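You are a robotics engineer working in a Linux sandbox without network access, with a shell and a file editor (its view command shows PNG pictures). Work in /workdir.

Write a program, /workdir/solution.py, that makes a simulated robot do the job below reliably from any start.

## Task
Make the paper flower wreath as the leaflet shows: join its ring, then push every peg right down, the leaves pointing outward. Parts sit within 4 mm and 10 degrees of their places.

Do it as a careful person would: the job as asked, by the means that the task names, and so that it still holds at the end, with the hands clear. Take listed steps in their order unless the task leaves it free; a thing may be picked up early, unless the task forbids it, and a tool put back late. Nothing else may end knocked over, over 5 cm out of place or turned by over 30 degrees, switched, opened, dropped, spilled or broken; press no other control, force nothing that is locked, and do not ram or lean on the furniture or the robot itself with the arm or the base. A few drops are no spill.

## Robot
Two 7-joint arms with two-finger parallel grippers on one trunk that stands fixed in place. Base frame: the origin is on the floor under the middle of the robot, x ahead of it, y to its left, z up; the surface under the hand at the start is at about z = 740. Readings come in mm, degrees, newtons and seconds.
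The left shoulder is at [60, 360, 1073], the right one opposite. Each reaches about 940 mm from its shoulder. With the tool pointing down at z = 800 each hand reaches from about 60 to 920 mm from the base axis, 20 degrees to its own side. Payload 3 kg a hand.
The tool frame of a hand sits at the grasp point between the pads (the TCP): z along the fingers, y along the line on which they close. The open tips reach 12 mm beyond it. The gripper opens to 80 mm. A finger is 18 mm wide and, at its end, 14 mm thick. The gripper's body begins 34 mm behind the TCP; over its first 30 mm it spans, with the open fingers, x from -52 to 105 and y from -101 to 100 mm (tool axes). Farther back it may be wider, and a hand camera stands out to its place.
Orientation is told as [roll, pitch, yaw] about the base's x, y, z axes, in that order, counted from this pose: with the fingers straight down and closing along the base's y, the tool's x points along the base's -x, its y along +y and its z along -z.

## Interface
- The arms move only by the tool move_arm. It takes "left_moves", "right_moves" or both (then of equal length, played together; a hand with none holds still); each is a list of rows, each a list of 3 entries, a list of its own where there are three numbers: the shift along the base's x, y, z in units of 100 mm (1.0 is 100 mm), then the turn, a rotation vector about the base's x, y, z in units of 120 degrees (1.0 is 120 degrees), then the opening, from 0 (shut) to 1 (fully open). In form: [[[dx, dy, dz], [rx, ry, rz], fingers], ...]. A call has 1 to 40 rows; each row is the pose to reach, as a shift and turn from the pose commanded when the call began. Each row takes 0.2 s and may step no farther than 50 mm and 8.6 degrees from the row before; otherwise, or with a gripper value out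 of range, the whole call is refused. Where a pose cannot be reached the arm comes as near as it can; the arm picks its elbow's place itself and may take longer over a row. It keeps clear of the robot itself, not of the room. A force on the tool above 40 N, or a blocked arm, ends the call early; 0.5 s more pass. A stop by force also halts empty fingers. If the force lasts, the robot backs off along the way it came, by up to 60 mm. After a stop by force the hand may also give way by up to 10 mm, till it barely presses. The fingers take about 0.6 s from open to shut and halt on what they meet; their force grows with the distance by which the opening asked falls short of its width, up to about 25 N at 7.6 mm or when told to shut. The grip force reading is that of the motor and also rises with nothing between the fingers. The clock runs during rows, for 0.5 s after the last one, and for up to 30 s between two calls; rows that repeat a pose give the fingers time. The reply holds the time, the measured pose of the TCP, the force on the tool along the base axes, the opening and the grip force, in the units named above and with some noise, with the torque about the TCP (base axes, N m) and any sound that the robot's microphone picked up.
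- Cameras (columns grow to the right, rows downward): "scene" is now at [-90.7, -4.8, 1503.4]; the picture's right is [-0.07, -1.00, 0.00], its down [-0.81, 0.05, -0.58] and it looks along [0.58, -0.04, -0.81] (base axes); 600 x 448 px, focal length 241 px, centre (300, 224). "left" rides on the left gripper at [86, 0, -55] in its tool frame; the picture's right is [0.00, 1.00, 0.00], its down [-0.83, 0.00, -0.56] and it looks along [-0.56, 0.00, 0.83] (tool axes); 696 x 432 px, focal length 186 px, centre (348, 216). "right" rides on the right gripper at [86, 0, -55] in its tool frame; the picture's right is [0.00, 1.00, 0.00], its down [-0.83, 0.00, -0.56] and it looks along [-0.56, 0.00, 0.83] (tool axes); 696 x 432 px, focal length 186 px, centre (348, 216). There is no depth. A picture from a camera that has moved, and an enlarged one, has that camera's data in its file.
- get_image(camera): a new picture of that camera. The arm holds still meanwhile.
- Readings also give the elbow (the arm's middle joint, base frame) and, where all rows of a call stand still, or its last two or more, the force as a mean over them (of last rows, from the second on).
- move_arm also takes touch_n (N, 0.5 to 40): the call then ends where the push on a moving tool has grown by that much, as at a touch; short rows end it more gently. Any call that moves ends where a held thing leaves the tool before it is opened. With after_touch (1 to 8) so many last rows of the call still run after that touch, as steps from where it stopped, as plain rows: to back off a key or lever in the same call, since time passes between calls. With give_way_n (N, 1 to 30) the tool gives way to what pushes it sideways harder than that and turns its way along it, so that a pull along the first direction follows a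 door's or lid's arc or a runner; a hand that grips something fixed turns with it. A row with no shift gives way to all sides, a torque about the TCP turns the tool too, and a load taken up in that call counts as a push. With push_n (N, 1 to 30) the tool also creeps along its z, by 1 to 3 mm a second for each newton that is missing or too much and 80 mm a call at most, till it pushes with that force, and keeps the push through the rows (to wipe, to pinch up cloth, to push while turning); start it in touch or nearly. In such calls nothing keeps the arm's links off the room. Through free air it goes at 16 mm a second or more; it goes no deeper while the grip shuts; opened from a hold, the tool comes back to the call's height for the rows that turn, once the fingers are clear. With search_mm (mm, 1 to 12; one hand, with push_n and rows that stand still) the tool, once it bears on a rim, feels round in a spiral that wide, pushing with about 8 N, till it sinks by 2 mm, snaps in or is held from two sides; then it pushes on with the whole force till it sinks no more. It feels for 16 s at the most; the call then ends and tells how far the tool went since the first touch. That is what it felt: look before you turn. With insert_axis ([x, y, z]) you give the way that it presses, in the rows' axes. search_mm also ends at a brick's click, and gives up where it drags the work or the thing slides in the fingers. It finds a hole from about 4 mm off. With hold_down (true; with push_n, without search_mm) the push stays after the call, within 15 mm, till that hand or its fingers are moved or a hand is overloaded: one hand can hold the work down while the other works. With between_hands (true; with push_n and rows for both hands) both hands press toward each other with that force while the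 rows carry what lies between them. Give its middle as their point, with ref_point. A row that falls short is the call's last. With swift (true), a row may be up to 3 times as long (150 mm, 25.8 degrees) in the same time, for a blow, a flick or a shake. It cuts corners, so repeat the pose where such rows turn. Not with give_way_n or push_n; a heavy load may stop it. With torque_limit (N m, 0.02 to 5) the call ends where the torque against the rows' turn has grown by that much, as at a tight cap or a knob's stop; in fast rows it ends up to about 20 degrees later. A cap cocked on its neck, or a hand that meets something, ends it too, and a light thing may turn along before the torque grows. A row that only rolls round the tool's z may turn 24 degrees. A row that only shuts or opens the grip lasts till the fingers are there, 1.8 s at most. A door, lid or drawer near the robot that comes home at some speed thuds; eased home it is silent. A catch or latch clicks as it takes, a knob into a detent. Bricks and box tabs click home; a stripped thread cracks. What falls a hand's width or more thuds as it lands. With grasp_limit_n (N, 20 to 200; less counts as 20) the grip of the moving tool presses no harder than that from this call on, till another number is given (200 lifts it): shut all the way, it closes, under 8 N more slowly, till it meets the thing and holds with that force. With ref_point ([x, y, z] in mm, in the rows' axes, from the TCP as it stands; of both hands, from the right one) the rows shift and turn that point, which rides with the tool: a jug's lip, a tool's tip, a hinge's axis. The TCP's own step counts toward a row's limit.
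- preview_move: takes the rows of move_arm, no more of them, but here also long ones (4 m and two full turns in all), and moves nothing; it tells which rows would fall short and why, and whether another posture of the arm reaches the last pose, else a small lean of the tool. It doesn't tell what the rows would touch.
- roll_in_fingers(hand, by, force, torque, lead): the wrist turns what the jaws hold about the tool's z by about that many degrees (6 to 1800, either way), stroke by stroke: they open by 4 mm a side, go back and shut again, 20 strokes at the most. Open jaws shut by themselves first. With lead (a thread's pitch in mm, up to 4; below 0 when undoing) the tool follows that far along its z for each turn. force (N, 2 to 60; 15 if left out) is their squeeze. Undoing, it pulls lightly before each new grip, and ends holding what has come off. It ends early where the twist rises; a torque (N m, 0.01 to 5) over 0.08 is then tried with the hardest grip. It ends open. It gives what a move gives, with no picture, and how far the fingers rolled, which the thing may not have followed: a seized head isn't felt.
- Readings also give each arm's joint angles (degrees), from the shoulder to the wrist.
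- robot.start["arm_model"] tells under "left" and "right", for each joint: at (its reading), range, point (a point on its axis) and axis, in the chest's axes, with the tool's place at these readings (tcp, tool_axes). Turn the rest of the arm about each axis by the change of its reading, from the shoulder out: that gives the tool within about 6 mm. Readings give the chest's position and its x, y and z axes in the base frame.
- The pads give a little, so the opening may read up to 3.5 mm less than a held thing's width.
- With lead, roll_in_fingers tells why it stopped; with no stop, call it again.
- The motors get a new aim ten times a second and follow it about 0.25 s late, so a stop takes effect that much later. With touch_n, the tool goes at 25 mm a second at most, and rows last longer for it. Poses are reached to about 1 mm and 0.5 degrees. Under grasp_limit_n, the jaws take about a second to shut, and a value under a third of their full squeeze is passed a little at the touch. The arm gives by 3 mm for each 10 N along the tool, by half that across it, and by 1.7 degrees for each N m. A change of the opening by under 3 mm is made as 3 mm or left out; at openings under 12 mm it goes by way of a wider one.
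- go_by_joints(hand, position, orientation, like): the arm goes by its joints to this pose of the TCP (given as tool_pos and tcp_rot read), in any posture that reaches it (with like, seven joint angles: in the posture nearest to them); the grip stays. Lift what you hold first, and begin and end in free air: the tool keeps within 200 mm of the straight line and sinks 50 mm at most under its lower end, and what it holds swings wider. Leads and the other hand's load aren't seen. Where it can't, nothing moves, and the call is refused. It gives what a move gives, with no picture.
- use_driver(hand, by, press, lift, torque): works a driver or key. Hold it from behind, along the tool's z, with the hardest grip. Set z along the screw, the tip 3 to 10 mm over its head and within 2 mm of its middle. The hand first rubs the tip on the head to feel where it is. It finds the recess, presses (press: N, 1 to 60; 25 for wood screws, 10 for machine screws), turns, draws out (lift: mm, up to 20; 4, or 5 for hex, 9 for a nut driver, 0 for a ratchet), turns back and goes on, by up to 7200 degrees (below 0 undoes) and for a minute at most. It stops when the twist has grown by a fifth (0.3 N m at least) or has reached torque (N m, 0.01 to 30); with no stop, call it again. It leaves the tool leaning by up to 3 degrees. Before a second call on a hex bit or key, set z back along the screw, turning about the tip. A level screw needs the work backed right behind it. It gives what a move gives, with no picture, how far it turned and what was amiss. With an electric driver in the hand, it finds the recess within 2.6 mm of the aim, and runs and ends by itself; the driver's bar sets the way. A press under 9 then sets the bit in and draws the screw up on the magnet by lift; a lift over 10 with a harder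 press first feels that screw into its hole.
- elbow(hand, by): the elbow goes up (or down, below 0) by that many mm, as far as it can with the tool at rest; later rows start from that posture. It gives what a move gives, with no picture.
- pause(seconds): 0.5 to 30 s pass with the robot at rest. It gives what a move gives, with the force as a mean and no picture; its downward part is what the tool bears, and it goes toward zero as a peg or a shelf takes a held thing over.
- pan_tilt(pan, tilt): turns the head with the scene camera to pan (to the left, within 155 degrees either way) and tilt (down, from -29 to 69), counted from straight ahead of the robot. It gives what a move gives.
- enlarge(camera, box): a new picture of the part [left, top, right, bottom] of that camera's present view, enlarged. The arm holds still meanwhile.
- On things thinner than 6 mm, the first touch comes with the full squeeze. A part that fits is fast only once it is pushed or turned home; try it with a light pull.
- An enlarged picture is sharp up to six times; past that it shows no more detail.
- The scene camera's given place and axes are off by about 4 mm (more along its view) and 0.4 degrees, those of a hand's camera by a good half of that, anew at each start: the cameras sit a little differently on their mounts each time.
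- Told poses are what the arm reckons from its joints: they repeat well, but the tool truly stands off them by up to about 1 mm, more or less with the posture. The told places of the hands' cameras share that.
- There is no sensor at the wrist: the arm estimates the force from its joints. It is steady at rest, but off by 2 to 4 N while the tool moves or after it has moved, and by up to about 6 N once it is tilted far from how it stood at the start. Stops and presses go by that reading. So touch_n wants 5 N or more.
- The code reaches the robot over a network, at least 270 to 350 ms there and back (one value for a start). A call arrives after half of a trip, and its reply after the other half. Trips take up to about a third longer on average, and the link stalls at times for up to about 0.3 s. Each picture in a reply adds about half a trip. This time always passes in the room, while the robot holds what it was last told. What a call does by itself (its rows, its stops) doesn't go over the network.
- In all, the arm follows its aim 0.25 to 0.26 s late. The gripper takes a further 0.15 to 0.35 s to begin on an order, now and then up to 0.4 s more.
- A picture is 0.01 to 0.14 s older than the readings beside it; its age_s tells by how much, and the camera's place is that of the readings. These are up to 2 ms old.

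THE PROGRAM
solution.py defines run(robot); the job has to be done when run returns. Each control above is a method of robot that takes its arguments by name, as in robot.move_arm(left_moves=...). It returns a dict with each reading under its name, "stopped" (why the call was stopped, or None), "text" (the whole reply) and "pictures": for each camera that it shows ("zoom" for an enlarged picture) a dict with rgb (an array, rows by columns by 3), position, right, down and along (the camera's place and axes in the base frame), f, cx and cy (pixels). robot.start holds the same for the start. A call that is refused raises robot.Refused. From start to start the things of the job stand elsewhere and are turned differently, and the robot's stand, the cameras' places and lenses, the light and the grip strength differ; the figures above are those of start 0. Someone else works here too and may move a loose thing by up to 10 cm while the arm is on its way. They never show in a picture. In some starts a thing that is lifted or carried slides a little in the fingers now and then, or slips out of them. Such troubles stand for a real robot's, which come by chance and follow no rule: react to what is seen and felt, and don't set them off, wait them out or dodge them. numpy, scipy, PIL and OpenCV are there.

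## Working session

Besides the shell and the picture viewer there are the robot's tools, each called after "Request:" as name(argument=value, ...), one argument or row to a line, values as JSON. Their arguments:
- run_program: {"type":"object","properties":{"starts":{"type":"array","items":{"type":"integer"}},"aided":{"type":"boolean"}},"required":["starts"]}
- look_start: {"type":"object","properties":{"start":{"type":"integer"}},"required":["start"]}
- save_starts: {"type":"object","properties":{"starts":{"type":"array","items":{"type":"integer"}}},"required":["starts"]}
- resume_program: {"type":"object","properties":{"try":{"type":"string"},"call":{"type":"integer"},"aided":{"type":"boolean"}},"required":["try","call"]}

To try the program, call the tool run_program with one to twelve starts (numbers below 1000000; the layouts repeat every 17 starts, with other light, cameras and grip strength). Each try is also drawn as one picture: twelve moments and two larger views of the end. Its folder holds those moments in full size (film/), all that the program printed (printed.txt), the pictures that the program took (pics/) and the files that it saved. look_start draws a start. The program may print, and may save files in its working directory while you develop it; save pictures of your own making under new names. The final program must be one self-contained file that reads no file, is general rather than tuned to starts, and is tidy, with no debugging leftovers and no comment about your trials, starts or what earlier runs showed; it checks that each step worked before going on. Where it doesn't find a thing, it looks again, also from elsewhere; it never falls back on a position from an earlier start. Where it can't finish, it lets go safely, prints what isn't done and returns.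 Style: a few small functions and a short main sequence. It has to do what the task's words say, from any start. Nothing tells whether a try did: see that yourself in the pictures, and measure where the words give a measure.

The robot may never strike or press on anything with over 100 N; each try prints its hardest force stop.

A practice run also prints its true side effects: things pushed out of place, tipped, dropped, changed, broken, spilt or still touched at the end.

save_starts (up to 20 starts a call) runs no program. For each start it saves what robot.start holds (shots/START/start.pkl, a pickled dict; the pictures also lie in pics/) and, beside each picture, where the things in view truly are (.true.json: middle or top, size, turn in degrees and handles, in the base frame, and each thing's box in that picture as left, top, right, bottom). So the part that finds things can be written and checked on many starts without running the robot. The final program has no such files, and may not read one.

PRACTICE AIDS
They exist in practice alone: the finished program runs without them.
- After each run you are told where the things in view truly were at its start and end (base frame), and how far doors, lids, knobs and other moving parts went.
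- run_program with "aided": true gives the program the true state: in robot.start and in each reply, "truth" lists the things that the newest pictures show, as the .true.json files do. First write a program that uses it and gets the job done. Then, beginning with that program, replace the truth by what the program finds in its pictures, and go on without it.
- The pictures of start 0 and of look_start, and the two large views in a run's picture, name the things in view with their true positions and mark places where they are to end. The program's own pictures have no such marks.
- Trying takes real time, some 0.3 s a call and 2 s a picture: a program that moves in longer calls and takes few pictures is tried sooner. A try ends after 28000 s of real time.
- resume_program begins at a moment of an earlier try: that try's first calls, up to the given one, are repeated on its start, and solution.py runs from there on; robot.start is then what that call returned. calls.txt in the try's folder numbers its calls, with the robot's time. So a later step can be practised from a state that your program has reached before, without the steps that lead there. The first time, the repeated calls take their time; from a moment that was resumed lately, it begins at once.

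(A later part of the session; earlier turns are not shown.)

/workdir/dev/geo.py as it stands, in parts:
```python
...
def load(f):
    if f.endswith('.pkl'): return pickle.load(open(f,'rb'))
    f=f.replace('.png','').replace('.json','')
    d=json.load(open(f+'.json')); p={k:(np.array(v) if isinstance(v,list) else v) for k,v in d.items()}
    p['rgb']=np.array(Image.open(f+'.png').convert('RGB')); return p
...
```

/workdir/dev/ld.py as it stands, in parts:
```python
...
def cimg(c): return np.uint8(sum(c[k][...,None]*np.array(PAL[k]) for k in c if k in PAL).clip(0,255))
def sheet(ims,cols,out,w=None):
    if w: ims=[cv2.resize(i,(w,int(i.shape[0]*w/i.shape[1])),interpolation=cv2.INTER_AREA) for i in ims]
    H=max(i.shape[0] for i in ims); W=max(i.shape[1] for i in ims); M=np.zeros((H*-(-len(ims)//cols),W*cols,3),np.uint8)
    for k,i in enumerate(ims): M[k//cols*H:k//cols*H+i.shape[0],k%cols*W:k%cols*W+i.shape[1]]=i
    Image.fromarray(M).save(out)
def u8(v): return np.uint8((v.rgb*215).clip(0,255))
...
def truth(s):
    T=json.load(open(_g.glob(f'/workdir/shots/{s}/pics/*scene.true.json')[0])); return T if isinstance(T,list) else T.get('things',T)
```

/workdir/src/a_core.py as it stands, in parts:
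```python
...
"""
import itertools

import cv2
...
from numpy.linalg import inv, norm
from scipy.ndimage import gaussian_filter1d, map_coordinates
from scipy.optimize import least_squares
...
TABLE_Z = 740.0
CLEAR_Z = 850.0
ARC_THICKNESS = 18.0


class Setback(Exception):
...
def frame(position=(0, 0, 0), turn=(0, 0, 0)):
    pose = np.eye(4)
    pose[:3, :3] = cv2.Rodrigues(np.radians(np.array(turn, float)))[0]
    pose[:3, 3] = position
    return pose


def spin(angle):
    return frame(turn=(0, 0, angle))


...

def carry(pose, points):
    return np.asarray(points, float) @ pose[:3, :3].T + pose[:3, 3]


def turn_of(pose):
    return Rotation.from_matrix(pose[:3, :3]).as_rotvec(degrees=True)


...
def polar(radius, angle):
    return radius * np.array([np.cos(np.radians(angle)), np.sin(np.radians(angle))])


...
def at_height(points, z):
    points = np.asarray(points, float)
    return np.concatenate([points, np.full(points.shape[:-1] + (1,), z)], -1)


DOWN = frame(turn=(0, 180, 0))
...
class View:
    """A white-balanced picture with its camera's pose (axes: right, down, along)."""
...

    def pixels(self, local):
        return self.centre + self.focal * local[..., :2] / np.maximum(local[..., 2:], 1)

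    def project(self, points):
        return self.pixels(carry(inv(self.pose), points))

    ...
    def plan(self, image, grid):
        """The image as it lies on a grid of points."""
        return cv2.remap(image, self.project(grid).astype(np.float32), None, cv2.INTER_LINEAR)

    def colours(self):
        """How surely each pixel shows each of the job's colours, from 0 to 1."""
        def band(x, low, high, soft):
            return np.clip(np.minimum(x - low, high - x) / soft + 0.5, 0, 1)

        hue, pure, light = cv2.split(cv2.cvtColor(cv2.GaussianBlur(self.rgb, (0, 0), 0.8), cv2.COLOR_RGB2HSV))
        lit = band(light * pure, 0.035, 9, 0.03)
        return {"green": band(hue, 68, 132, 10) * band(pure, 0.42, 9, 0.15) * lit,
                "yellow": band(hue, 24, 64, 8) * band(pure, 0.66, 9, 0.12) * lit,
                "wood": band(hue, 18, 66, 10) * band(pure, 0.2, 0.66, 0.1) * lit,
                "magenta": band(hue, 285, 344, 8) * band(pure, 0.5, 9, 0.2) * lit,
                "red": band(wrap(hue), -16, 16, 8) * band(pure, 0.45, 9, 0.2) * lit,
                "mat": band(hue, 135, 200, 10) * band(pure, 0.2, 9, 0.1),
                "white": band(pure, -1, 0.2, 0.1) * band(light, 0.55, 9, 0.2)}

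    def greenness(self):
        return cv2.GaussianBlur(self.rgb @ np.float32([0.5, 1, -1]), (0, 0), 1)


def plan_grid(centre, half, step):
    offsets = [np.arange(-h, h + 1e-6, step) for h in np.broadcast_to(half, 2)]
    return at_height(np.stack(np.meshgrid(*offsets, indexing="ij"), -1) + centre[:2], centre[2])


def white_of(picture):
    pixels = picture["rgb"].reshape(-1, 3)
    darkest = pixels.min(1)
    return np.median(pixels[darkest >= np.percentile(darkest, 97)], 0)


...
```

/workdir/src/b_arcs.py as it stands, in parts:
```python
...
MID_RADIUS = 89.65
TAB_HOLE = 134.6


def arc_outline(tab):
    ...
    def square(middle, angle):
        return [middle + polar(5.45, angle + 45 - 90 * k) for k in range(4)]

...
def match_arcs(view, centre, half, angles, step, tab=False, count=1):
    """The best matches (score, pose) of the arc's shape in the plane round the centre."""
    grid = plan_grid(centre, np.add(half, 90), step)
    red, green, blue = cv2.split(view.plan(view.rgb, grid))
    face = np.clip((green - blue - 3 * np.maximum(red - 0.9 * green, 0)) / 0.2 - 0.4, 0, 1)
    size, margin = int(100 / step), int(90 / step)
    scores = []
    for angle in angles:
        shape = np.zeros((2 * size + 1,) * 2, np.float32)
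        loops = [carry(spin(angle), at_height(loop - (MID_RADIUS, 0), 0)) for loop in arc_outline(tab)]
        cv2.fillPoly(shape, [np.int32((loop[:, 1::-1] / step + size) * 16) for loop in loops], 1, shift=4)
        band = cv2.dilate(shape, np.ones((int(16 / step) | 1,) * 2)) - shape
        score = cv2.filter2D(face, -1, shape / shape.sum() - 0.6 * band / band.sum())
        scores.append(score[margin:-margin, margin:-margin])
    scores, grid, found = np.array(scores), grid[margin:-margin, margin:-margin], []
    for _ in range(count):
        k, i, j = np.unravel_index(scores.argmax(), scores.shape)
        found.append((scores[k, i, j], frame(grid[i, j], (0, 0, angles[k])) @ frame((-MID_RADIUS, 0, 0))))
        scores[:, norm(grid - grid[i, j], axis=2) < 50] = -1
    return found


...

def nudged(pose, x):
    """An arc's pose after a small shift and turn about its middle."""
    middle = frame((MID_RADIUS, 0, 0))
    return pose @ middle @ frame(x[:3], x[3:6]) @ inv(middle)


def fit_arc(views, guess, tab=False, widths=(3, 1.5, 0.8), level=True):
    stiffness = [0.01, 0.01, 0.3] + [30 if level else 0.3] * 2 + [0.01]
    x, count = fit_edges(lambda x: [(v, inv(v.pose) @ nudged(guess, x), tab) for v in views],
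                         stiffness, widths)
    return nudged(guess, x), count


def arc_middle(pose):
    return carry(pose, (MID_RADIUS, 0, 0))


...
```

View /tmp/m.png

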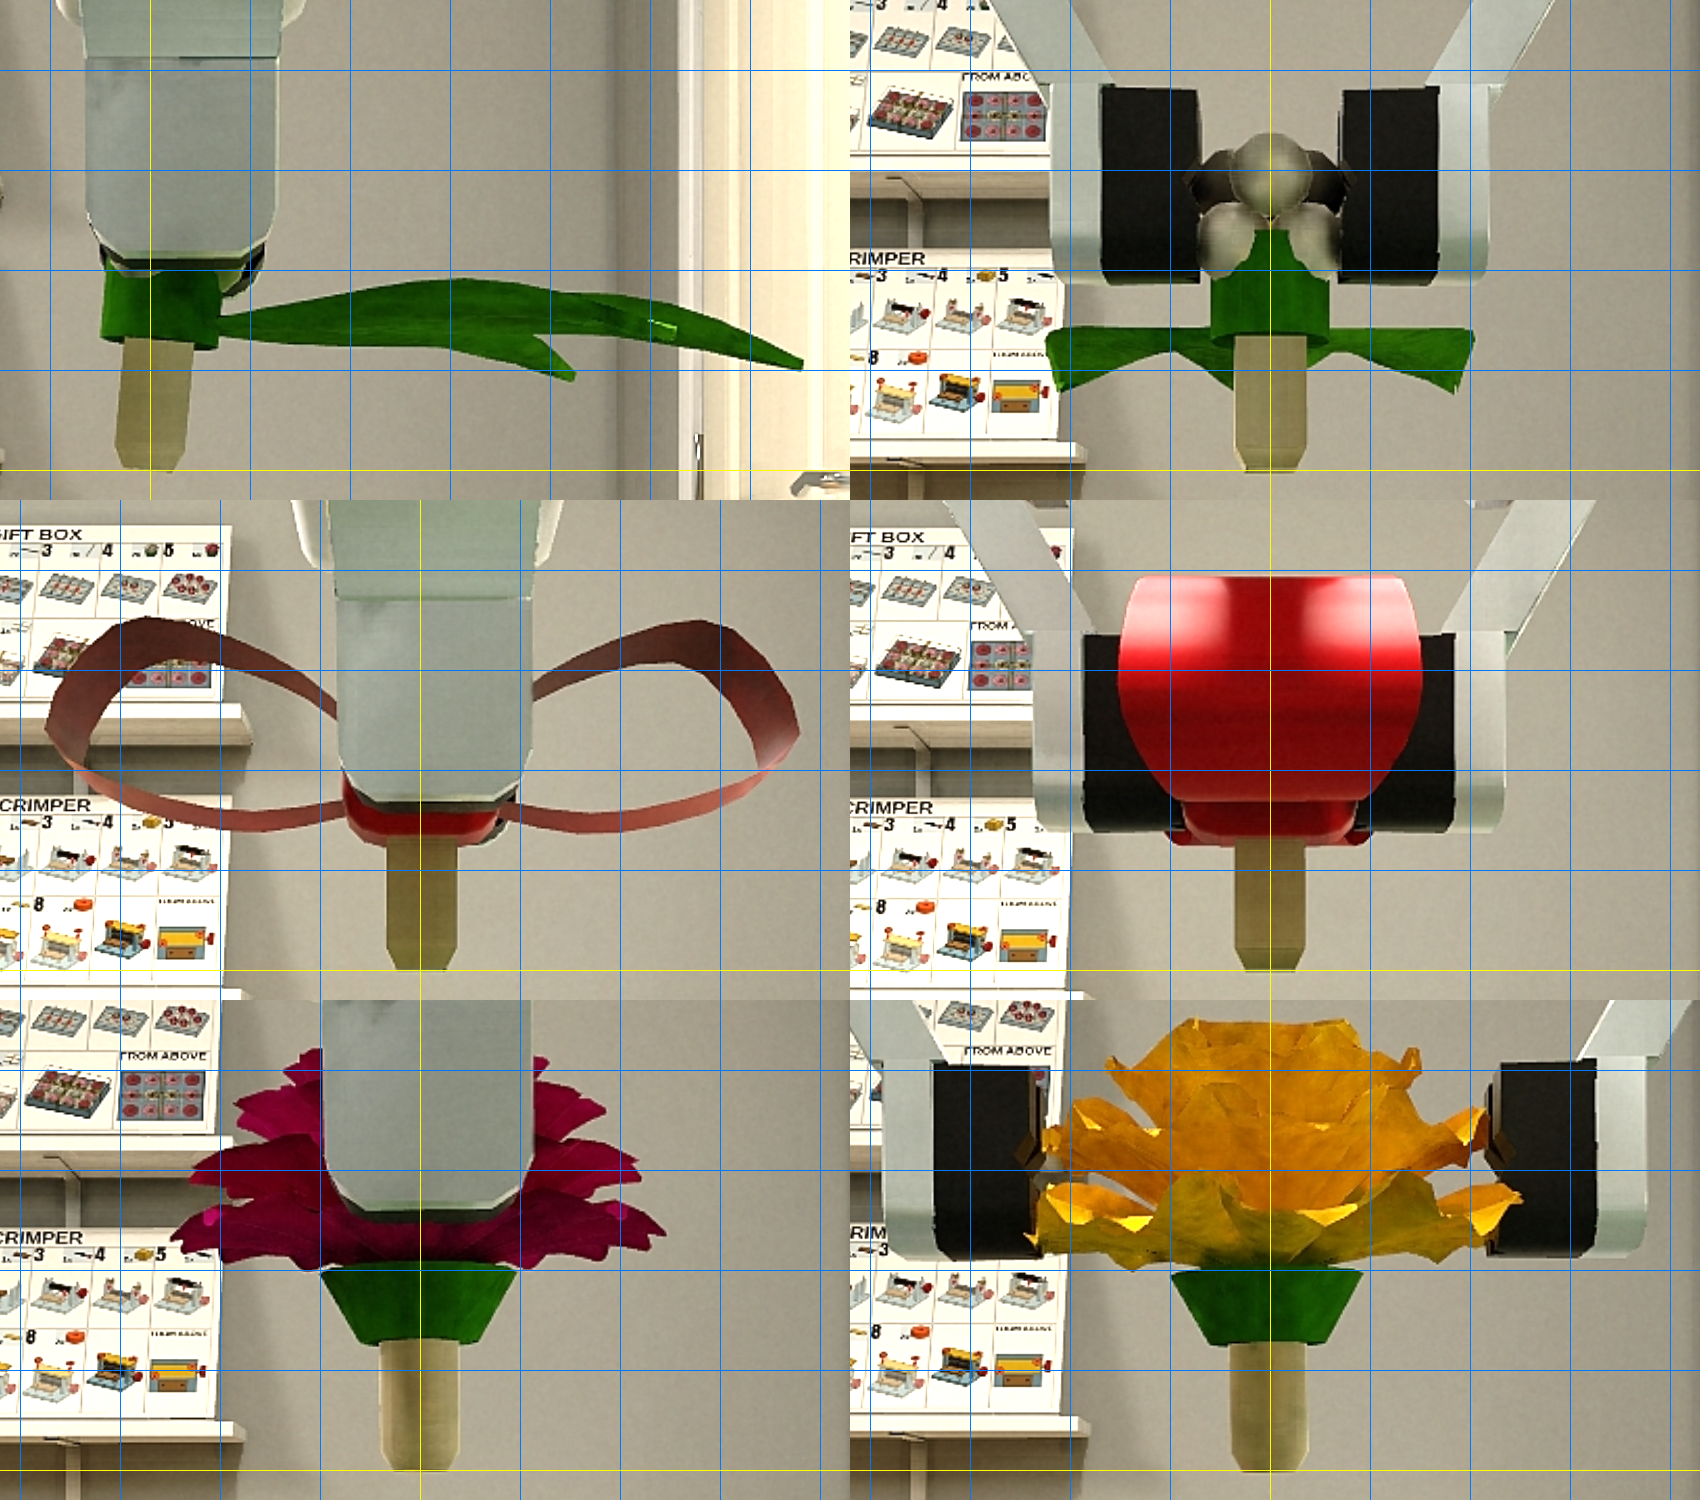

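```bash
cd /workdir && cat > src/d_shapes.py <<'E'
# ------------------------------------------------------------------ shapes of things
# A part's frame lies at the tip of its peg, with z up the peg and x along its leaves or loops.

class Shape:
    """A thing as convex solids, each given by its colour and its corners."""

    def __init__(self, *solids):
        self.colours = [colour for colour, _ in solids]
        self.corners = np.vstack([corners for _, corners in solids])
        self.bounds = np.cumsum([0] + [len(corners) for _, corners in solids])
        self.middles = np.array([np.mean(corners, 0) for _, corners in solids])
        self.middle = self.middles[np.array(self.colours) == self.colours[0]].mean(0)
        chords = [np.linspace(c[:, None], c[None], 9).reshape(-1, 3) for c in np.split(self.corners, self.bounds[1:-1])]
        points = np.vstack(chords)
        self.points = points[np.unique(points // 6, axis=0, return_index=True)[1]]

    def outlines(self, view, pose):
        """Each solid's colour and outline in sixteenths of a pixel, the farthest first."""
        local = inv(view.pose) @ pose
        pixels = np.int32(16 * view.pixels(carry(local, self.corners)).clip(-4000, 4000))
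        return [(self.colours[k], cv2.convexHull(pixels[self.bounds[k]:self.bounds[k + 1]]))
                for k in np.argsort(-norm(carry(local, self.middles), axis=1))]


def turned(*profile, sides=16):
    """The corners of a post with this profile of (radius, z)."""
    return np.array([(*polar(r, 45 + 360 * k / sides), z) for r, z in profile for k in range(sides)])


def band(*profile):
    """The corners of a strip with this profile of (x, half width, z)."""
    return np.array([(x, side * half, z) for x, half, z in profile for side in (1, -1)], float)


def leaf(angle, length, half, rise):
    profile = (0, 1, 15), (0.22, 0.75 * half, 16), (0.45, half, 16 + rise), (0.72, 0.7 * half, 15 + rise), (1, 0.5, 13)
    return "green", carry(frame((5, 0, 0), (0, 0, angle)), band(*[(s * length, h, z) for s, h, z in profile]))


def arc_solids():
    return [("green", [(*polar(r, b), z) for r in (66.65, 112.65) for b in (a, a + 17) for z in (0, -ARC_THICKNESS)])
            for a in range(-51, 51, 17)]


ROUND_PEG = "wood", turned((3, 0), (3.9, 2), (3.9, 13))
SQUARE_PEG = "wood", turned((3.5, 0), (4.95, 2.2), (4.95, 13), sides=4)
CALYX = "green", turned((6, 13), (9.5, 20))
LOOP = ((8, 7, 16), (18, 10, 14.5), (30, 12, 17), (36.5, 13, 24), (33, 13, 30.5), (26, 12, 33), (8, 7, 25))
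SHAPES = {
    "sprig": Shape(leaf(0, 61, 14, 2), leaf(30, 47, 11, 1), leaf(-30, 47, 11, 1),
                   ("green", turned((6, 13), (6, 21))), SQUARE_PEG,
                   ("white", turned((5.5, 20), (7.5, 23), (7.5, 29), (3, 33.5), sides=8))),
    "zinnia": Shape(("magenta", turned((12, 20.5), (23, 23), (21.5, 30), (17.5, 36), (12, 40))),
                    ("yellow", turned((7, 40), (6.5, 43), (3, 44.5), sides=8)), CALYX, ROUND_PEG),
    "marigold": Shape(("yellow", turned((14, 20.5), (23, 23), (23.5, 28), (21, 35), (14, 41), (9, 43))),
                      CALYX, ROUND_PEG),
    "bow": Shape(("red", band((-8, 8.5, 13), (8, 8.5, 13), (-8, 8.5, 27), (8, 8.5, 27))), SQUARE_PEG,
                 *[("red", band(a, b) * (side, 1, 1)) for a, b in zip(LOOP, LOOP[1:]) for side in (1, -1)]),
    "arc": Shape(*arc_solids()),
    "hanger": Shape(*arc_solids(), ("green", band(*[(x, 20, z) for x in (110, 153.6) for z in (0, -ARC_THICKNESS)]))),
    "leaflet": Shape(("white", band((0, 210, 0), (148, 210, 257)))),
}
ROUND = ("zinnia", "marigold")


def cover(view, things, margin=3):
    """The pixels that these (shape, pose) take up, with a margin in mm."""
    mask = np.zeros(view.rgb.shape[:2], np.float32)
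    for shape, pose in things:
        scale = view.focal / max(carry(inv(view.pose) @ pose, shape.middle)[2], 60)
        for _, outline in shape.outlines(view, pose):
            cv2.fillConvexPoly(mask, outline, 1, shift=4)
            cv2.polylines(mask, [outline], True, 1, int(2 * margin * scale) + 1, shift=4)
    return mask


# ------------------------------------------------------------------ fitting shapes to pictures

class Sight:
    """What a view says for and against each of a shape's colours."""

    def __init__(self, view, shape, hidden=(), background=None, peg_weight=1):
        self.view, self.shape = view, shape
        names = list(dict.fromkeys(shape.colours))
        self.inks = {name: tuple(float(name == other) for other in names) for name in names}
        colours, open_to_view = view.colours(), 1 - cover(view, hidden)
        self.main = colours[names[0]] * open_to_view
        self.evidence = np.dstack([(2 * colours[name] - 1) * open_to_view * (peg_weight if name == "wood" else 1)
                                   for name in names])
        if background:
            behind = background.colours()
            self.evidence *= 1 - np.dstack([cv2.dilate(behind[name], np.ones((3, 3))) for name in names])

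    def score(self, pose):
        """The area (mm²) in which the shape at this pose agrees with the view, less that in which it doesn't."""
        outlines = self.shape.outlines(self.view, pose)
        left, top, width, height = np.array(cv2.boundingRect(np.vstack([o for _, o in outlines]))) // 16
        corner = np.int32([max(left, 0), max(top, 0)])
        evidence = self.evidence[corner[1]:max(top + height + 2, 0), corner[0]:max(left + width + 2, 0)]
        if not evidence.size:
            return 0.0
        canvas = np.zeros_like(evidence)
        for colour, outline in outlines:
            cv2.fillConvexPoly(canvas, outline - 16 * corner, self.inks[colour], shift=4)
        depth = carry(inv(self.view.pose) @ pose, self.shape.middle)[2]
        return float(np.einsum("ijk,ijk", canvas, evidence)) * (depth / self.view.focal) ** 2


def climb(score, spread, rounds, size=32):
    """The parameters near zero with the best score, found by an evolution strategy."""
    mean, covariance = np.zeros(len(spread)), np.diag(np.square(spread, dtype=float))
    for _ in range(rounds):
        samples = RANDOM.multivariate_normal(mean, covariance, size)
        best = samples[np.argsort([-score(x) for x in samples])[:size // 4]]
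        covariance = 0.6 * covariance + 0.4 * (best - mean).T @ (best - mean) / len(best)
        mean = best.mean(0)
    return mean


def refine(sights, pose, spread, rounds):
    """The best (score, pose) near this pose."""
    def score(x):
        moved = nudged(pose, x, shape.middle)
        sunk = TABLE_Z - 2 - carry(moved, shape.corners)[:, 2].min()
        return np.mean([sight.score(moved) for sight in sights]) - 20 * max(sunk, 0)

    shape = sights[0].shape
    x = climb(score, spread, rounds)
    return score(x), nudged(pose, x, shape.middle)


def likely_turns(kind):
    """A coarse set of all the ways in which a part can lie."""
    tilts = [np.eye(4), DOWN] + [frame(turn=(*polar(tilt, towards), 0))
                                 for tilt in (25, 50, 90, 130, 160) for towards in range(0, 360, 45)]
    return [tilt @ spin(a) for tilt in tilts for a in range(0, {"sprig": 360, "bow": 180}.get(kind, 1), 20)]


def fit_part(views, kind, near, hidden):
    """The (score, pose) of a part that lies near this point."""
    shape = SHAPES[kind]
    coarse, fine = ([Sight(view.shrunk(factor), shape, hidden) for view in views] for factor in (5, 2))
    grid = np.stack([plan_grid((*near[:2], z), 36, 3) for z in range(745, 796, 3)])
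    filled = np.min([[sight.view.plan(sight.main, layer) for layer in grid] for sight in fine], 0)
    centre = grid.reshape(-1, 3)[gaussian_filter(filled, 4, mode="constant").argmax()]
    poses = [frame(centre) @ turn @ frame(-shape.middle) for turn in likely_turns(kind)]
    order = np.argsort([-sum(sight.score(pose) for sight in coarse) for pose in poses])
    spread = np.array([4, 4, 4, 12, 12, 0 if kind in ROUND else 12])
    best = max((refine(coarse, poses[k], spread, 10) for k in order[:6]), key=lambda found: found[0])
    return refine(fine, best[1], spread / 3, 20)


E
python3 - <<'E'
import re
s=open('/workdir/src/a_core.py').read()
s=s.replace("import itertools\n","import copy\nimport itertools\n")
s=s.replace("import gaussian_filter1d, map_coordinates","import gaussian_filter, gaussian_filter1d, map_coordinates")
s=s.replace("ARC_THICKNESS = 18.0\n","ARC_THICKNESS = 18.0\nRANDOM = np.random.default_rng(0)\n")
s=s.replace('''def carry(pose''','''def nudged(pose, x, point):
    """The pose after a small shift and a turn about one of its points."""
    return pose @ frame(np.add(point, x[:3]), x[3:6]) @ frame(np.negative(point))


def carry(pose''')
s=s.replace('''    def pixels(self, local):''','''    def shrunk(self, factor):
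        small = copy.copy(self)
        small.rgb = cv2.resize(self.rgb, None, fx=1 / factor, fy=1 / factor, interpolation=cv2.INTER_AREA)
        small.focal, small.centre = self.focal / factor, (self.centre + 0.5) / factor - 0.5
        return small

    def pixels(self, local):''')
s=s.replace("def band(x, low, high, soft)","def within(x, low, high, soft)")
a=s.index("def colours"); b=s.index("def greenness")
s=s[:a]+s[a:b].replace("band(","within(")+s[b:]
open('/workdir/src/a_core.py','w').write(s)
s=open('/workdir/src/b_arcs.py').read()
a=s.index("def nudged"); b=s.index("def fit_arc")
s=s[:a]+s[b:]
s=s.replace("nudged(guess, x)","nudged(guess, x, ARC_MIDDLE)").replace("TAB_HOLE = 134.6\n","TAB_HOLE = 134.6\nARC_MIDDLE = (MID_RADIUS, 0, 0)\n").replace("carry(pose, (MID_RADIUS, 0, 0))","carry(pose, ARC_MIDDLE)")
s=s.replace("band = cv2.dilate","rim = cv2.dilate").replace("0.6 * band / band.sum()","0.6 * rim / rim.sum()")
open('/workdir/src/b_arcs.py','w').write(s)
E
cat > /tmp/t.py <<'E'
import time; t=time.time()
exec(open('dev/ld.py').read()); print(time.time()-t,{k:len(s.points) for k,s in SHAPES.items()})
ims=[]
for s in range(17):
    d=f"runs/{'007' if s<12 else '008'}_start{s}"
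    p=pickle.load(open(d+'/sc_m.pkl','rb')); v=View(p,white=white_of(p))
    sc,h=match_arcs(v,(640,50,767),(200,200),range(-15,16,5),2.5,True)[0]
    sg=Sight(v.shrunk(2),SHAPES['leaflet']); g=frame((h[0,3]+230,h[1,3],740))
    t=time.time(); score,L=refine([sg],g,(50,50,0,0,0,12),25)
    tab=carry(inv(L),h[:3,3]+(134.6,0,0))
    print(s,white_of(p),round(score),(L-h)[:2,3].round(),turn_of(L)[2].round(),'tab',tab[:2].round(),round(time.time()-t,1))
    im=u8(v).copy()
    for c,o in SHAPES['leaflet'].outlines(v,L): cv2.polylines(im,[o],True,(255,0,0),1,shift=4)
    ims.append(im[:260,80:520])
sheet(ims[:16],4,'/tmp/m.png')
E
python3 /tmp/t.py
```

```text
0.45493650436401367 {'sprig': 121, 'zinnia': 240, 'marigold': 268, 'bow': 167, 'arc': 561, 'hanger': 664, 'leaflet': 45}
0 [253. 255. 241.] 71133 [396.  58.] 8.0 tab [-267.  -24.] 0.1
1 [214. 216. 216.] 84012 [247. -28.] -3.0 tab [-114.   22.] 0.1
2 [204. 181. 158.] 76983 [396. -14.] 16.0 tab [-248.   84.] 0.1
3 [210. 217. 217.] 76778 [259.   6.] 2.0 tab [-124.   -2.] 0.1
4 [233. 229. 216.] 65940 [268.  18.] 1.0 tab [-134.  -16.] 0.1
5 [203. 200. 194.] 79488 [263.  79.] -15.0 tab [-104. -110.] 0.1
6 [206. 198. 184.] 52222 [229.  73.] -6.0 tab [-87. -83.] 0.1
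7 [172. 175. 166.] 70586 [350.  11.] 8.0 tab [-215.   18.] 0.1
8 [187. 188. 186.] 74929 [223.  22.] -5.0 tab [-86. -30.] 0.1
9 [196. 192. 173.] 56832 [239.  -7.] 7.0 tab [-103.   20.] 0.1
10 [192. 193. 183.] 60792 [253.  58.] 5.0 tab [-123.  -47.] 0.1
11 [204. 196. 178.] 73846 [268.  21.] -10.0 tab [-128.  -44.] 0.1
12 [214. 211. 197.] 74475 [ 344. -137.] 5.0 tab [-195.  156.] 0.1
13 [221. 205. 186.] 65364 [388.  89.] -2.0 tab [-250. -100.] 0.1
14 [187. 185. 177.] 65734 [256. -76.] 4.0 tab [-116.   85.] 0.1
15 [212. 204. 187.] 74730 [258. -18.] -3.0 tab [-124.   11.] 0.1
16 [214. 210. 198.] 61210 [375.  80.] 14.0 tab [-253.  -20.] 0.1
```

View /tmp/m.png

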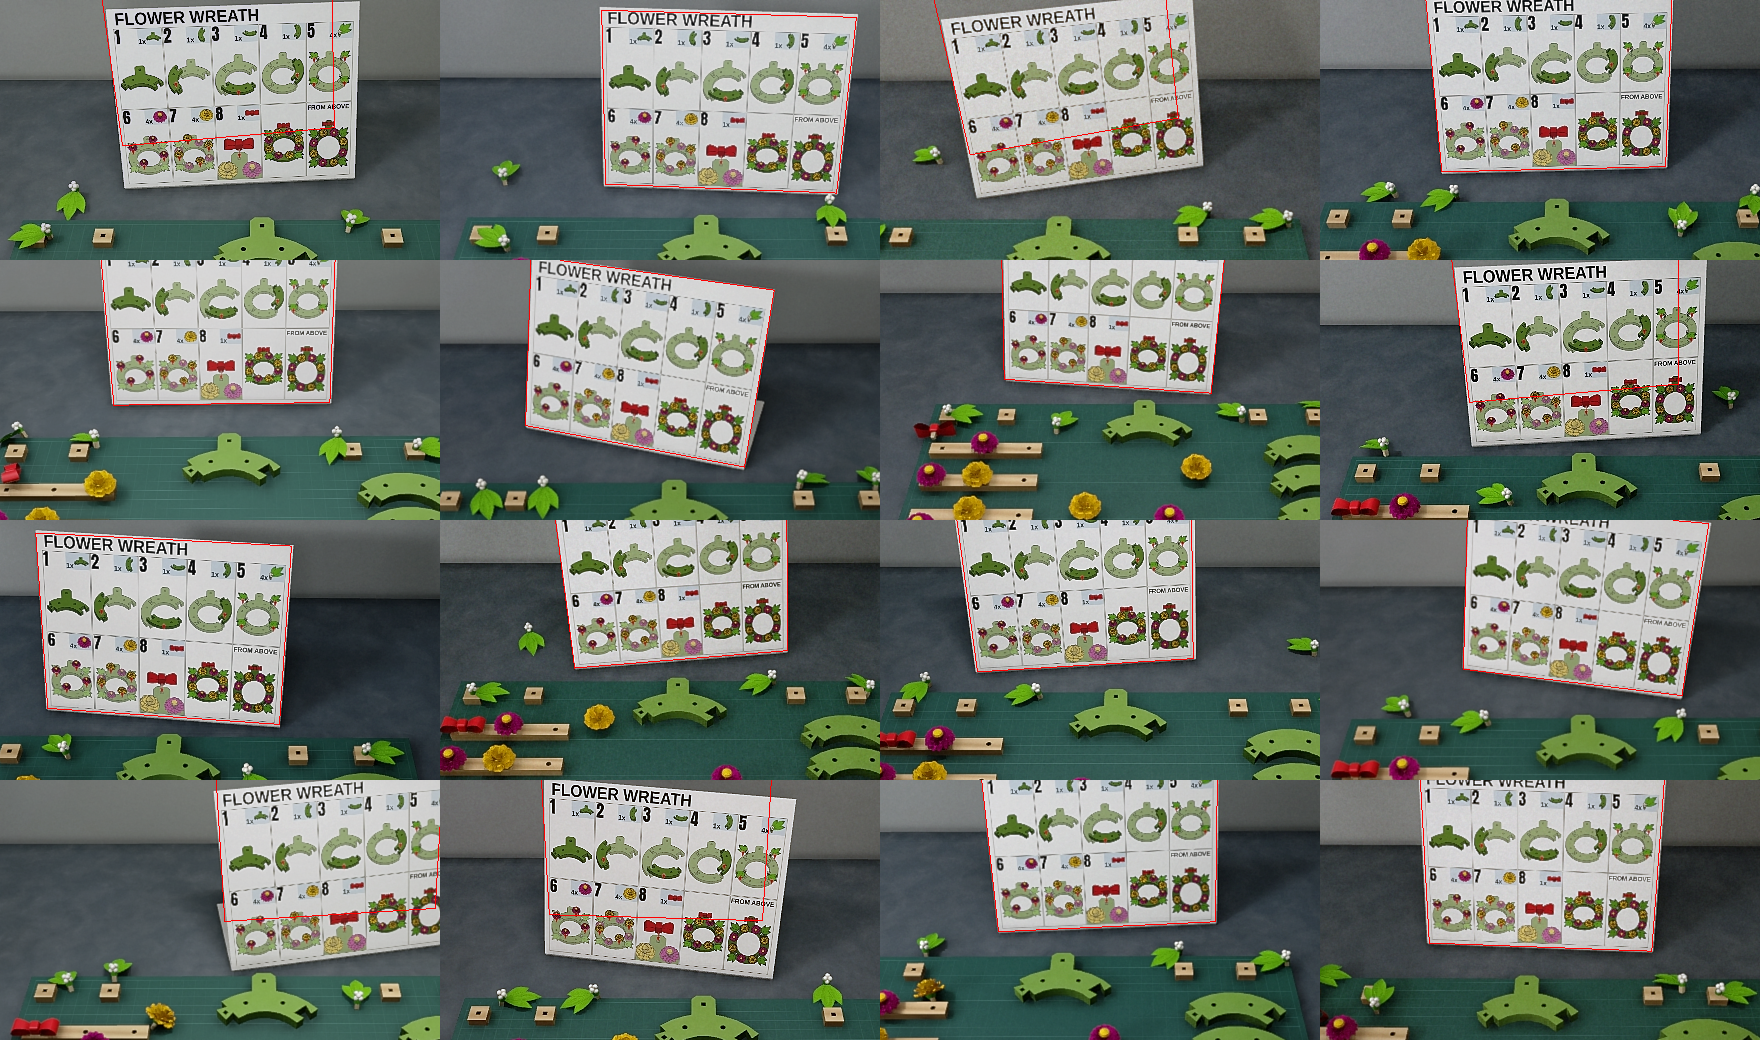

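```bash
cd /workdir && python3 - <<'E'
s=open('/workdir/src/d_shapes.py').read()
s=s.replace('''    def __init__(self, view, shape, hidden=(), background=None, peg_weight=1):
        self.view, self.shape = view, shape
''','''    def __init__(self, view, shape, near, hidden=(), background=None, peg_weight=1):
        self.view, self.shape = view, shape
        self.pixel_area = (carry(inv(view.pose), near)[2] / view.focal) ** 2
''')
s=s.replace('''        depth = carry(inv(self.view.pose) @ pose, self.shape.middle)[2]
        return float(np.einsum("ijk,ijk", canvas, evidence)) * (depth / self.view.focal) ** 2
''','''        return float(np.einsum("ijk,ijk", canvas, evidence)) * self.pixel_area
''')
s=s.replace("Sight(view.shrunk(factor), shape, hidden)","Sight(view.shrunk(factor), shape, near, hidden)")
open('/workdir/src/d_shapes.py','w').write(s)
E
cat > src/e_bench.py <<'E'
# ------------------------------------------------------------------ what lies where

KINDS = ("sprig", "zinnia", "marigold", "bow")
HEIGHTS = {"magenta": (772, 788, 794), "yellow": (772, 788, 794), "red": (765, 775, 783),
           "green": (760, 764, 780), "wood": (752, 764, 764), "mat": (749, 749, 749)}


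def find_leaflet(view, ring):
    guess = frame((*ring[:2, 3] + (230, 0), TABLE_Z))
    sight = Sight(view.shrunk(2), SHAPES["leaflet"], guess[:3, 3])
    sight.evidence = cv2.morphologyEx(sight.evidence, cv2.MORPH_CLOSE, np.ones((9, 9)))[..., None]
    return refine([sight], guess, (50, 50, 0, 0, 0, 12), 25)


class Bench:
    """What is known of the table: the wreath so far, the loose things, and all that is in the way."""

    def __init__(self, ring, leaflet):
        self.ring, self.leaflet = [ring], leaflet
        self.placed = {}
        self.loose, self.loose_arcs = [], []
        self.grid = plan_grid(ring[:3, 3] + (90, 0, 0), (300, 540), 3)

    def arcs(self):
        return [(SHAPES["arc" if k else "hanger"], arc) for k, arc in enumerate(self.ring + self.loose_arcs)]

    def known(self):
        return self.arcs() + [(SHAPES[kind], self.ring[0] @ SEATS[kind][k]) for kind, k in self.placed]

    def survey(self, views):
        """Maps the colours that the views show beside the known things, and lists the loose parts."""
        layers = {colour: 0 for colour in HEIGHTS}
        for view in views:
            colours = view.colours()
            unknown = 1 - cover(view, self.known() + [(SHAPES["leaflet"], self.leaflet)], 6)
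            for colour, (low, high, _) in HEIGHTS.items():
                plans = [view.plan(colours[colour] * unknown, at_height(self.grid[..., :2], z)) for z in (low, high)]
                layers[colour] = np.maximum(layers[colour], np.minimum(*plans))
        self.layers, self.loose = layers, []
        for kind in reversed(KINDS):
            density = gaussian_filter(layers[SHAPES[kind].colours[0]], 3)
            while density.max() > (0.45 if kind in ROUND else 0.3):
                i, j = np.unravel_index(density.argmax(), density.shape)
                point = self.grid[i, j]
                if all(norm(point - other) > 28 for _, other, _ in self.loose):
                    self.loose.append((kind, point, density.max()))
                density[norm(self.grid - point, axis=2) < (38 if kind in ROUND else 58)] = 0


E
cat > /tmp/t.py <<'E'
import time
exec(open('dev/ld.py').read())
ims=[]
for s in range(17):
    d=f"runs/{'007' if s<12 else '008'}_start{s}"
    p=pickle.load(open(d+'/sc_m.pkl','rb')); w=white_of(p); v=View(p,white=w)
    V=[View(pickle.load(open(d+f'/sc_{k}.pkl','rb')),white=w) for k in 'lr']+[v]
    sc,h=match_arcs(v,(640,50,767),(200,200),range(-15,16,5),2.5,True)[0]
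    score,L=find_leaflet(v,h)
    tab=carry(inv(L),h[:3,3]+(134.6,0,0))
    b=Bench(h,L); b.loose_arcs=[a for _,a in match_arcs(v,(500,-250,767),(250,150),range(-15,16,5),2.5,False,3)]
    t=time.time(); b.survey(V); T=[x for x in truth(s) if 'arc' not in x['name']]
    o=[]
    for kind,P,dn in b.loose:
        dd=min(norm(P[:2]-x['centre'][:2]) for x in T if kind in x['name'])
        if dd>14 or dn<.6: o.append(f'{kind[:3]}{(P-h[:3,3])[:2].round()} e{dd:.0f} {dn:.2f}')
    print(s,round(score/1000),(L-h)[:2,3].round(),turn_of(L)[2].round(),'tab',tab[0].round(),len(b.loose),*o)
    im=cimg(b.layers)[::-1,::-1].copy()
    for kind,P,dn in b.loose:
        i,j=((P-b.grid[0,0])[:2]/3).astype(int); cv2.circle(im,(im.shape[1]-1-j,im.shape[0]-1-i),2,(255,255,255),-1)
    ims.append(im)
sheet(ims[:16],4,'/tmp/m.png',450)
E
python3 /tmp/t.py
```

```text
0 137 [267.  37.] 4.0 tab -135.0 13 zin[-63. 213.] e18 0.57 zin[-144.  366.] e20 0.56 zin[ 12. 288.] e20 0.56 zin[-66. 369.] e21 0.55 spr[192. 327.] e18 0.98 spr[ 117. -411.] e14 0.95 spr[ 156. -168.] e15 0.62
1 141 [245. -28.] -3.0 tab -111.0 13 bow[ 33. 348.] e18 0.78 zin[-171.   99.] e15 0.66 zin[ 15. 291.] e14 0.57 zin[-63. 369.] e14 0.56 spr[279. 354.] e15 0.68
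2 137 [269. -49.] 12.0 tab -122.0 13 bow[ 39. 396.] e16 0.79 zin[-168.   33.] e20 0.59 zin[-147.  141.] e22 0.58 zin[-144.  366.] e19 0.46 zin[-48. 348.] e22 0.46 spr[312. 264.] e28 0.85 spr[129. 303.] e18 0.76
3 138 [257.   5.] 2.0 tab -123.0 13 bow[-120.  192.] e17 0.79 mar[ 21. 207.] e17 0.97 mar[-153.  294.] e15 0.96 mar[-54. 285.] e14 0.96 mar[-90.   3.] e14 0.96 zin[-120.  105.] e23 0.59 zin[ 12. 291.] e26 0.52 zin[-51. 351.] e18 0.51 zin[-135.  435.] e33 0.50 spr[159. 204.] e20 0.97 spr[174. 315.] e27 0.92
4 118 [268.  18.] 1.0 tab -133.0 13 bow[ 54. 363.] e15 0.78 zin[-99. 165.] e13 0.59 zin[-147.  369.] e23 0.57 zin[-69. 369.] e23 0.56 spr[147. 264.] e19 0.70 spr[147. 399.] e22 0.30
5 132 [262.  79.] -15.0 tab -103.0 13 bow[ 30. 345.] e19 0.78 mar[ -48. -111.] e14 0.97 mar[-54. 282.] e14 0.97 mar[-153.  132.] e14 0.96 zin[-93.  30.] e23 0.59 zin[-63. 366.] e23 0.52 zin[-141.  363.] e23 0.51 zin[ 27. 270.] e18 0.49 spr[114. 213.] e16 0.99 spr[108. 306.] e18 0.99 spr[ 159. -237.] e22 0.74 spr[ 171. -327.] e25 0.66
6 110 [229.  75.] -6.0 tab -85.0 13 bow[ 69. 360.] e31 0.80 zin[-153.  -42.] e17 0.56 zin[-162.  339.] e23 0.56 zin[ 15. 285.] e18 0.48 zin[-60. 363.] e15 0.48 spr[105. 141.] e17 0.85 spr[ 147. -321.] e14 0.65
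7 144 [219.  -8.] 4.0 tab -83.0 13 bow[ 27. 381.] e19 0.79 zin[-66. 213.] e15 0.53 zin[-144.  369.] e15 0.52 zin[ 12. 294.] e17 0.51 zin[-66. 372.] e17 0.50 spr[ 324. -270.] e18 0.78
8 141 [222.  22.] -6.0 tab -85.0 13 bow[-129.  123.] e24 0.79 zin[-105.  201.] e17 0.59 zin[-123.  351.] e6 0.49 zin[ 15. 291.] e19 0.48 zin[-45. 351.] e6 0.46 spr[105. 393.] e17 0.80 spr[138. 192.] e15 0.76
9 119 [239.  -8.] 7.0 tab -102.0 12 bow[ 30. 378.] e14 0.81 zin[-102.  -87.] e21 0.56 zin[ 27. 270.] e19 0.47 zin[-48. 348.] e18 0.46 spr[264. 288.] e31 0.99
10 122 [253.  59.] 5.0 tab -124.0 13 bow[ 30. 351.] e18 0.80 zin[-168.  375.] e10 0.58 zin[ 12. 294.] e10 0.53 zin[-69. 372.] e12 0.52
11 129 [266.  22.] -11.0 tab -125.0 13 bow[ 30. 345.] e15 0.78 zin[-171.  -21.] e18 0.59 zin[-162.  339.] e16 0.55 zin[ 12. 288.] e20 0.52 zin[-66. 369.] e21 0.50 spr[183. 336.] e23 0.79
12 139 [ 228. -147.] 7.0 tab -74.0 13 bow[ 27. 384.] e22 0.78 zin[-66. 213.] e15 0.59 zin[-147.  366.] e17 0.58 zin[-69. 369.] e18 0.57 zin[-15. 249.] e17 0.53 spr[174. 246.] e14 0.66 spr[141. 354.] e14 0.62
13 136 [256.  82.] -9.0 tab -108.0 13 zin[-147.   69.] e15 0.62 zin[-165.  369.] e15 0.59 zin[ 15. 291.] e16 0.56 zin[-63. 366.] e14 0.54 spr[ 138. -363.] e14 0.97
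14 123 [255. -76.] 4.0 tab -115.0 13 bow[ 30. 348.] e23 0.83 zin[-60. -90.] e17 0.56 zin[ 12. 291.] e11 0.48 zin[-66. 366.] e12 0.47 zin[-126.  351.] e20 0.47 spr[189. 240.] e23 0.81
15 135 [257. -18.] -3.0 tab -123.0 12 bow[ 57. 360.] e4 0.57 zin[-117.  -21.] e17 0.58 zin[-123.  354.] e9 0.47 zin[-48. 354.] e9 0.46
16 131 [236.  49.] 10.0 tab -108.0 13 bow[  9. 390.] e17 0.78 zin[-90.  84.] e14 0.59 zin[-162.  339.] e13 0.58 zin[ 12. 291.] e21 0.53 zin[-66. 369.] e21 0.53
```

View /tmp/m.png

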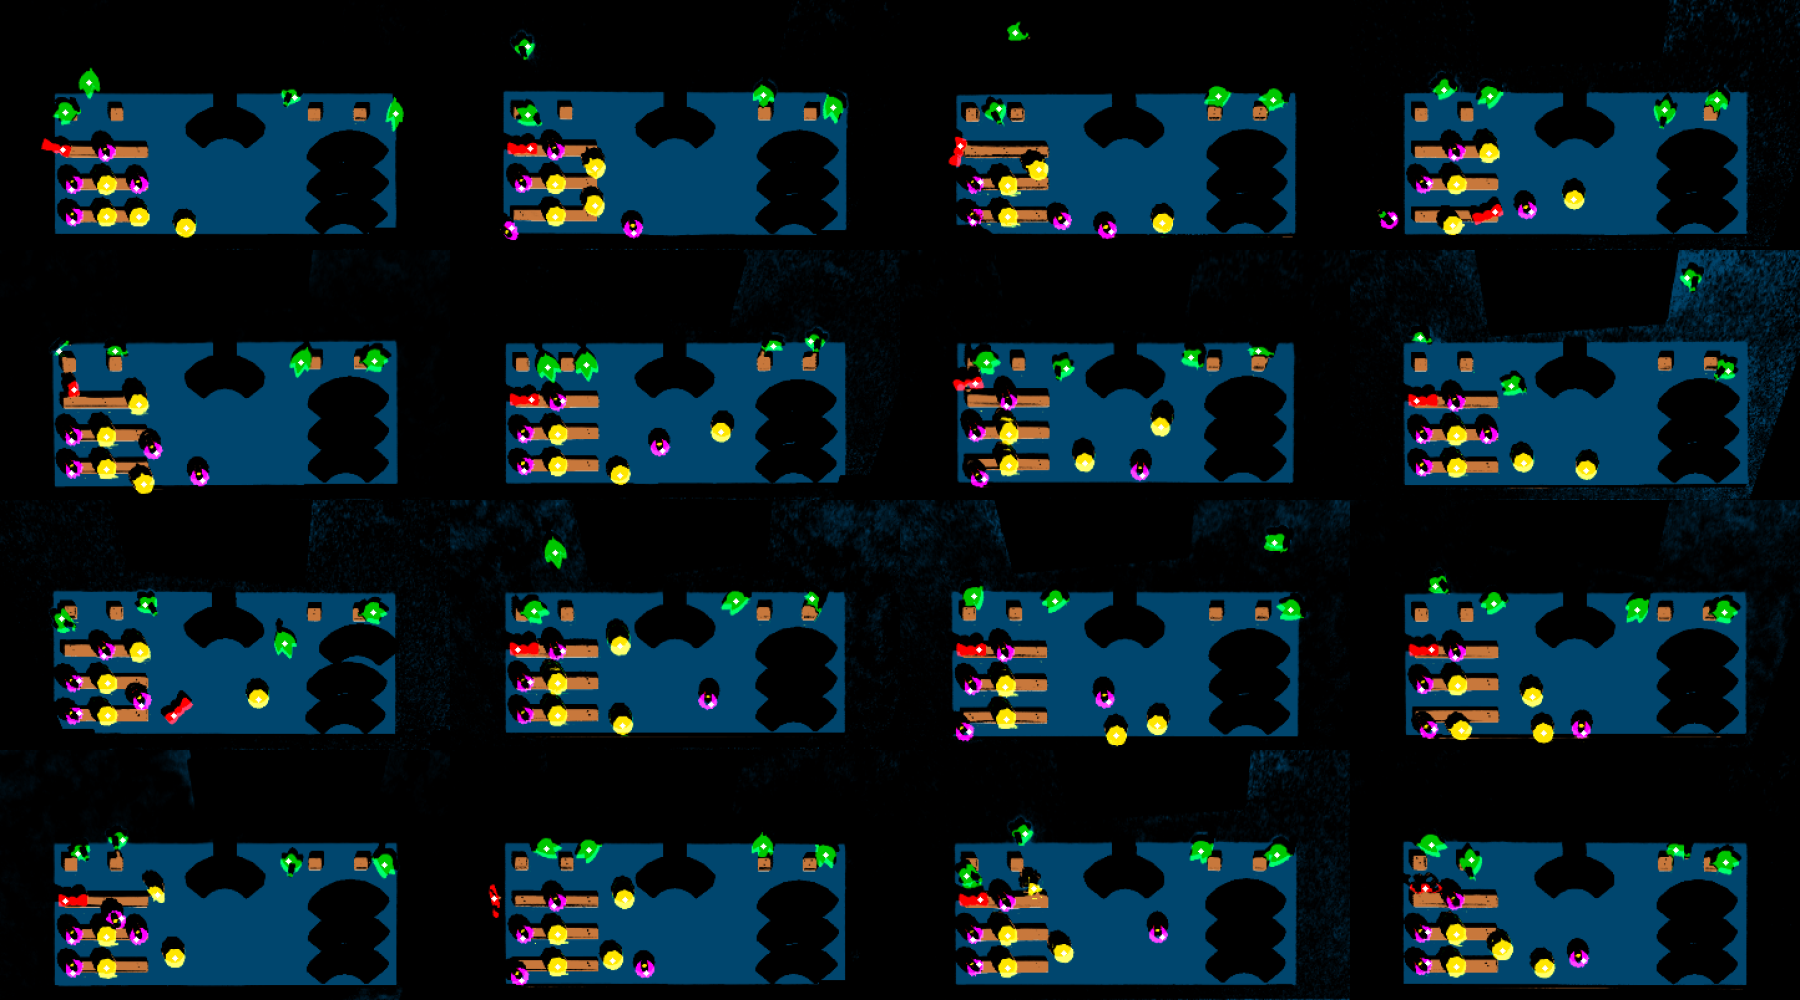

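```bash
cd /workdir && cat > /tmp/t2.py <<'E'
exec(open('dev/ld.py').read())
ims=[];ims2=[]
for s,P in ((14,(612,345,766)),(15,(561,437,760)),(4,(707,415,764)),(12,(556,146,766)),(13,(494,415,750)),(3,(377,487,762)),(9,(722,367,765))):
    d=f"runs/{'007' if s<12 else '008'}_start{s}"
    p=pickle.load(open(d+'/sc_m.pkl','rb')); w=white_of(p)
    v=View(pickle.load(open(d+f'/sc_l.pkl','rb')),white=w); u,vv=v.project(np.array(P)).astype(int); u=max(u,50); vv=min(vv,397)
    ims.append(cv2.resize(u8(v)[vv-50:vv+50,u-50:u+50],(250,250))); ims2.append(cv2.resize(cimg(v.colours())[vv-50:vv+50,u-50:u+50],(250,250)))
    if s==14:
        hsv=cv2.cvtColor(v.rgb,cv2.COLOR_RGB2HSV); print(hsv[vv-10:vv+10:4,u].round(2))
sheet(ims+ims2,7,'/tmp/m.png')
E
python3 /tmp/t2.py
```

```text
[[ 37.46   1.     0.55]
 [ 39.53   1.     0.6 ]
 [ 43.74   0.97   0.67]
 [ 44.83   1.     0.25]
 [120.     1.     0.03]]
```

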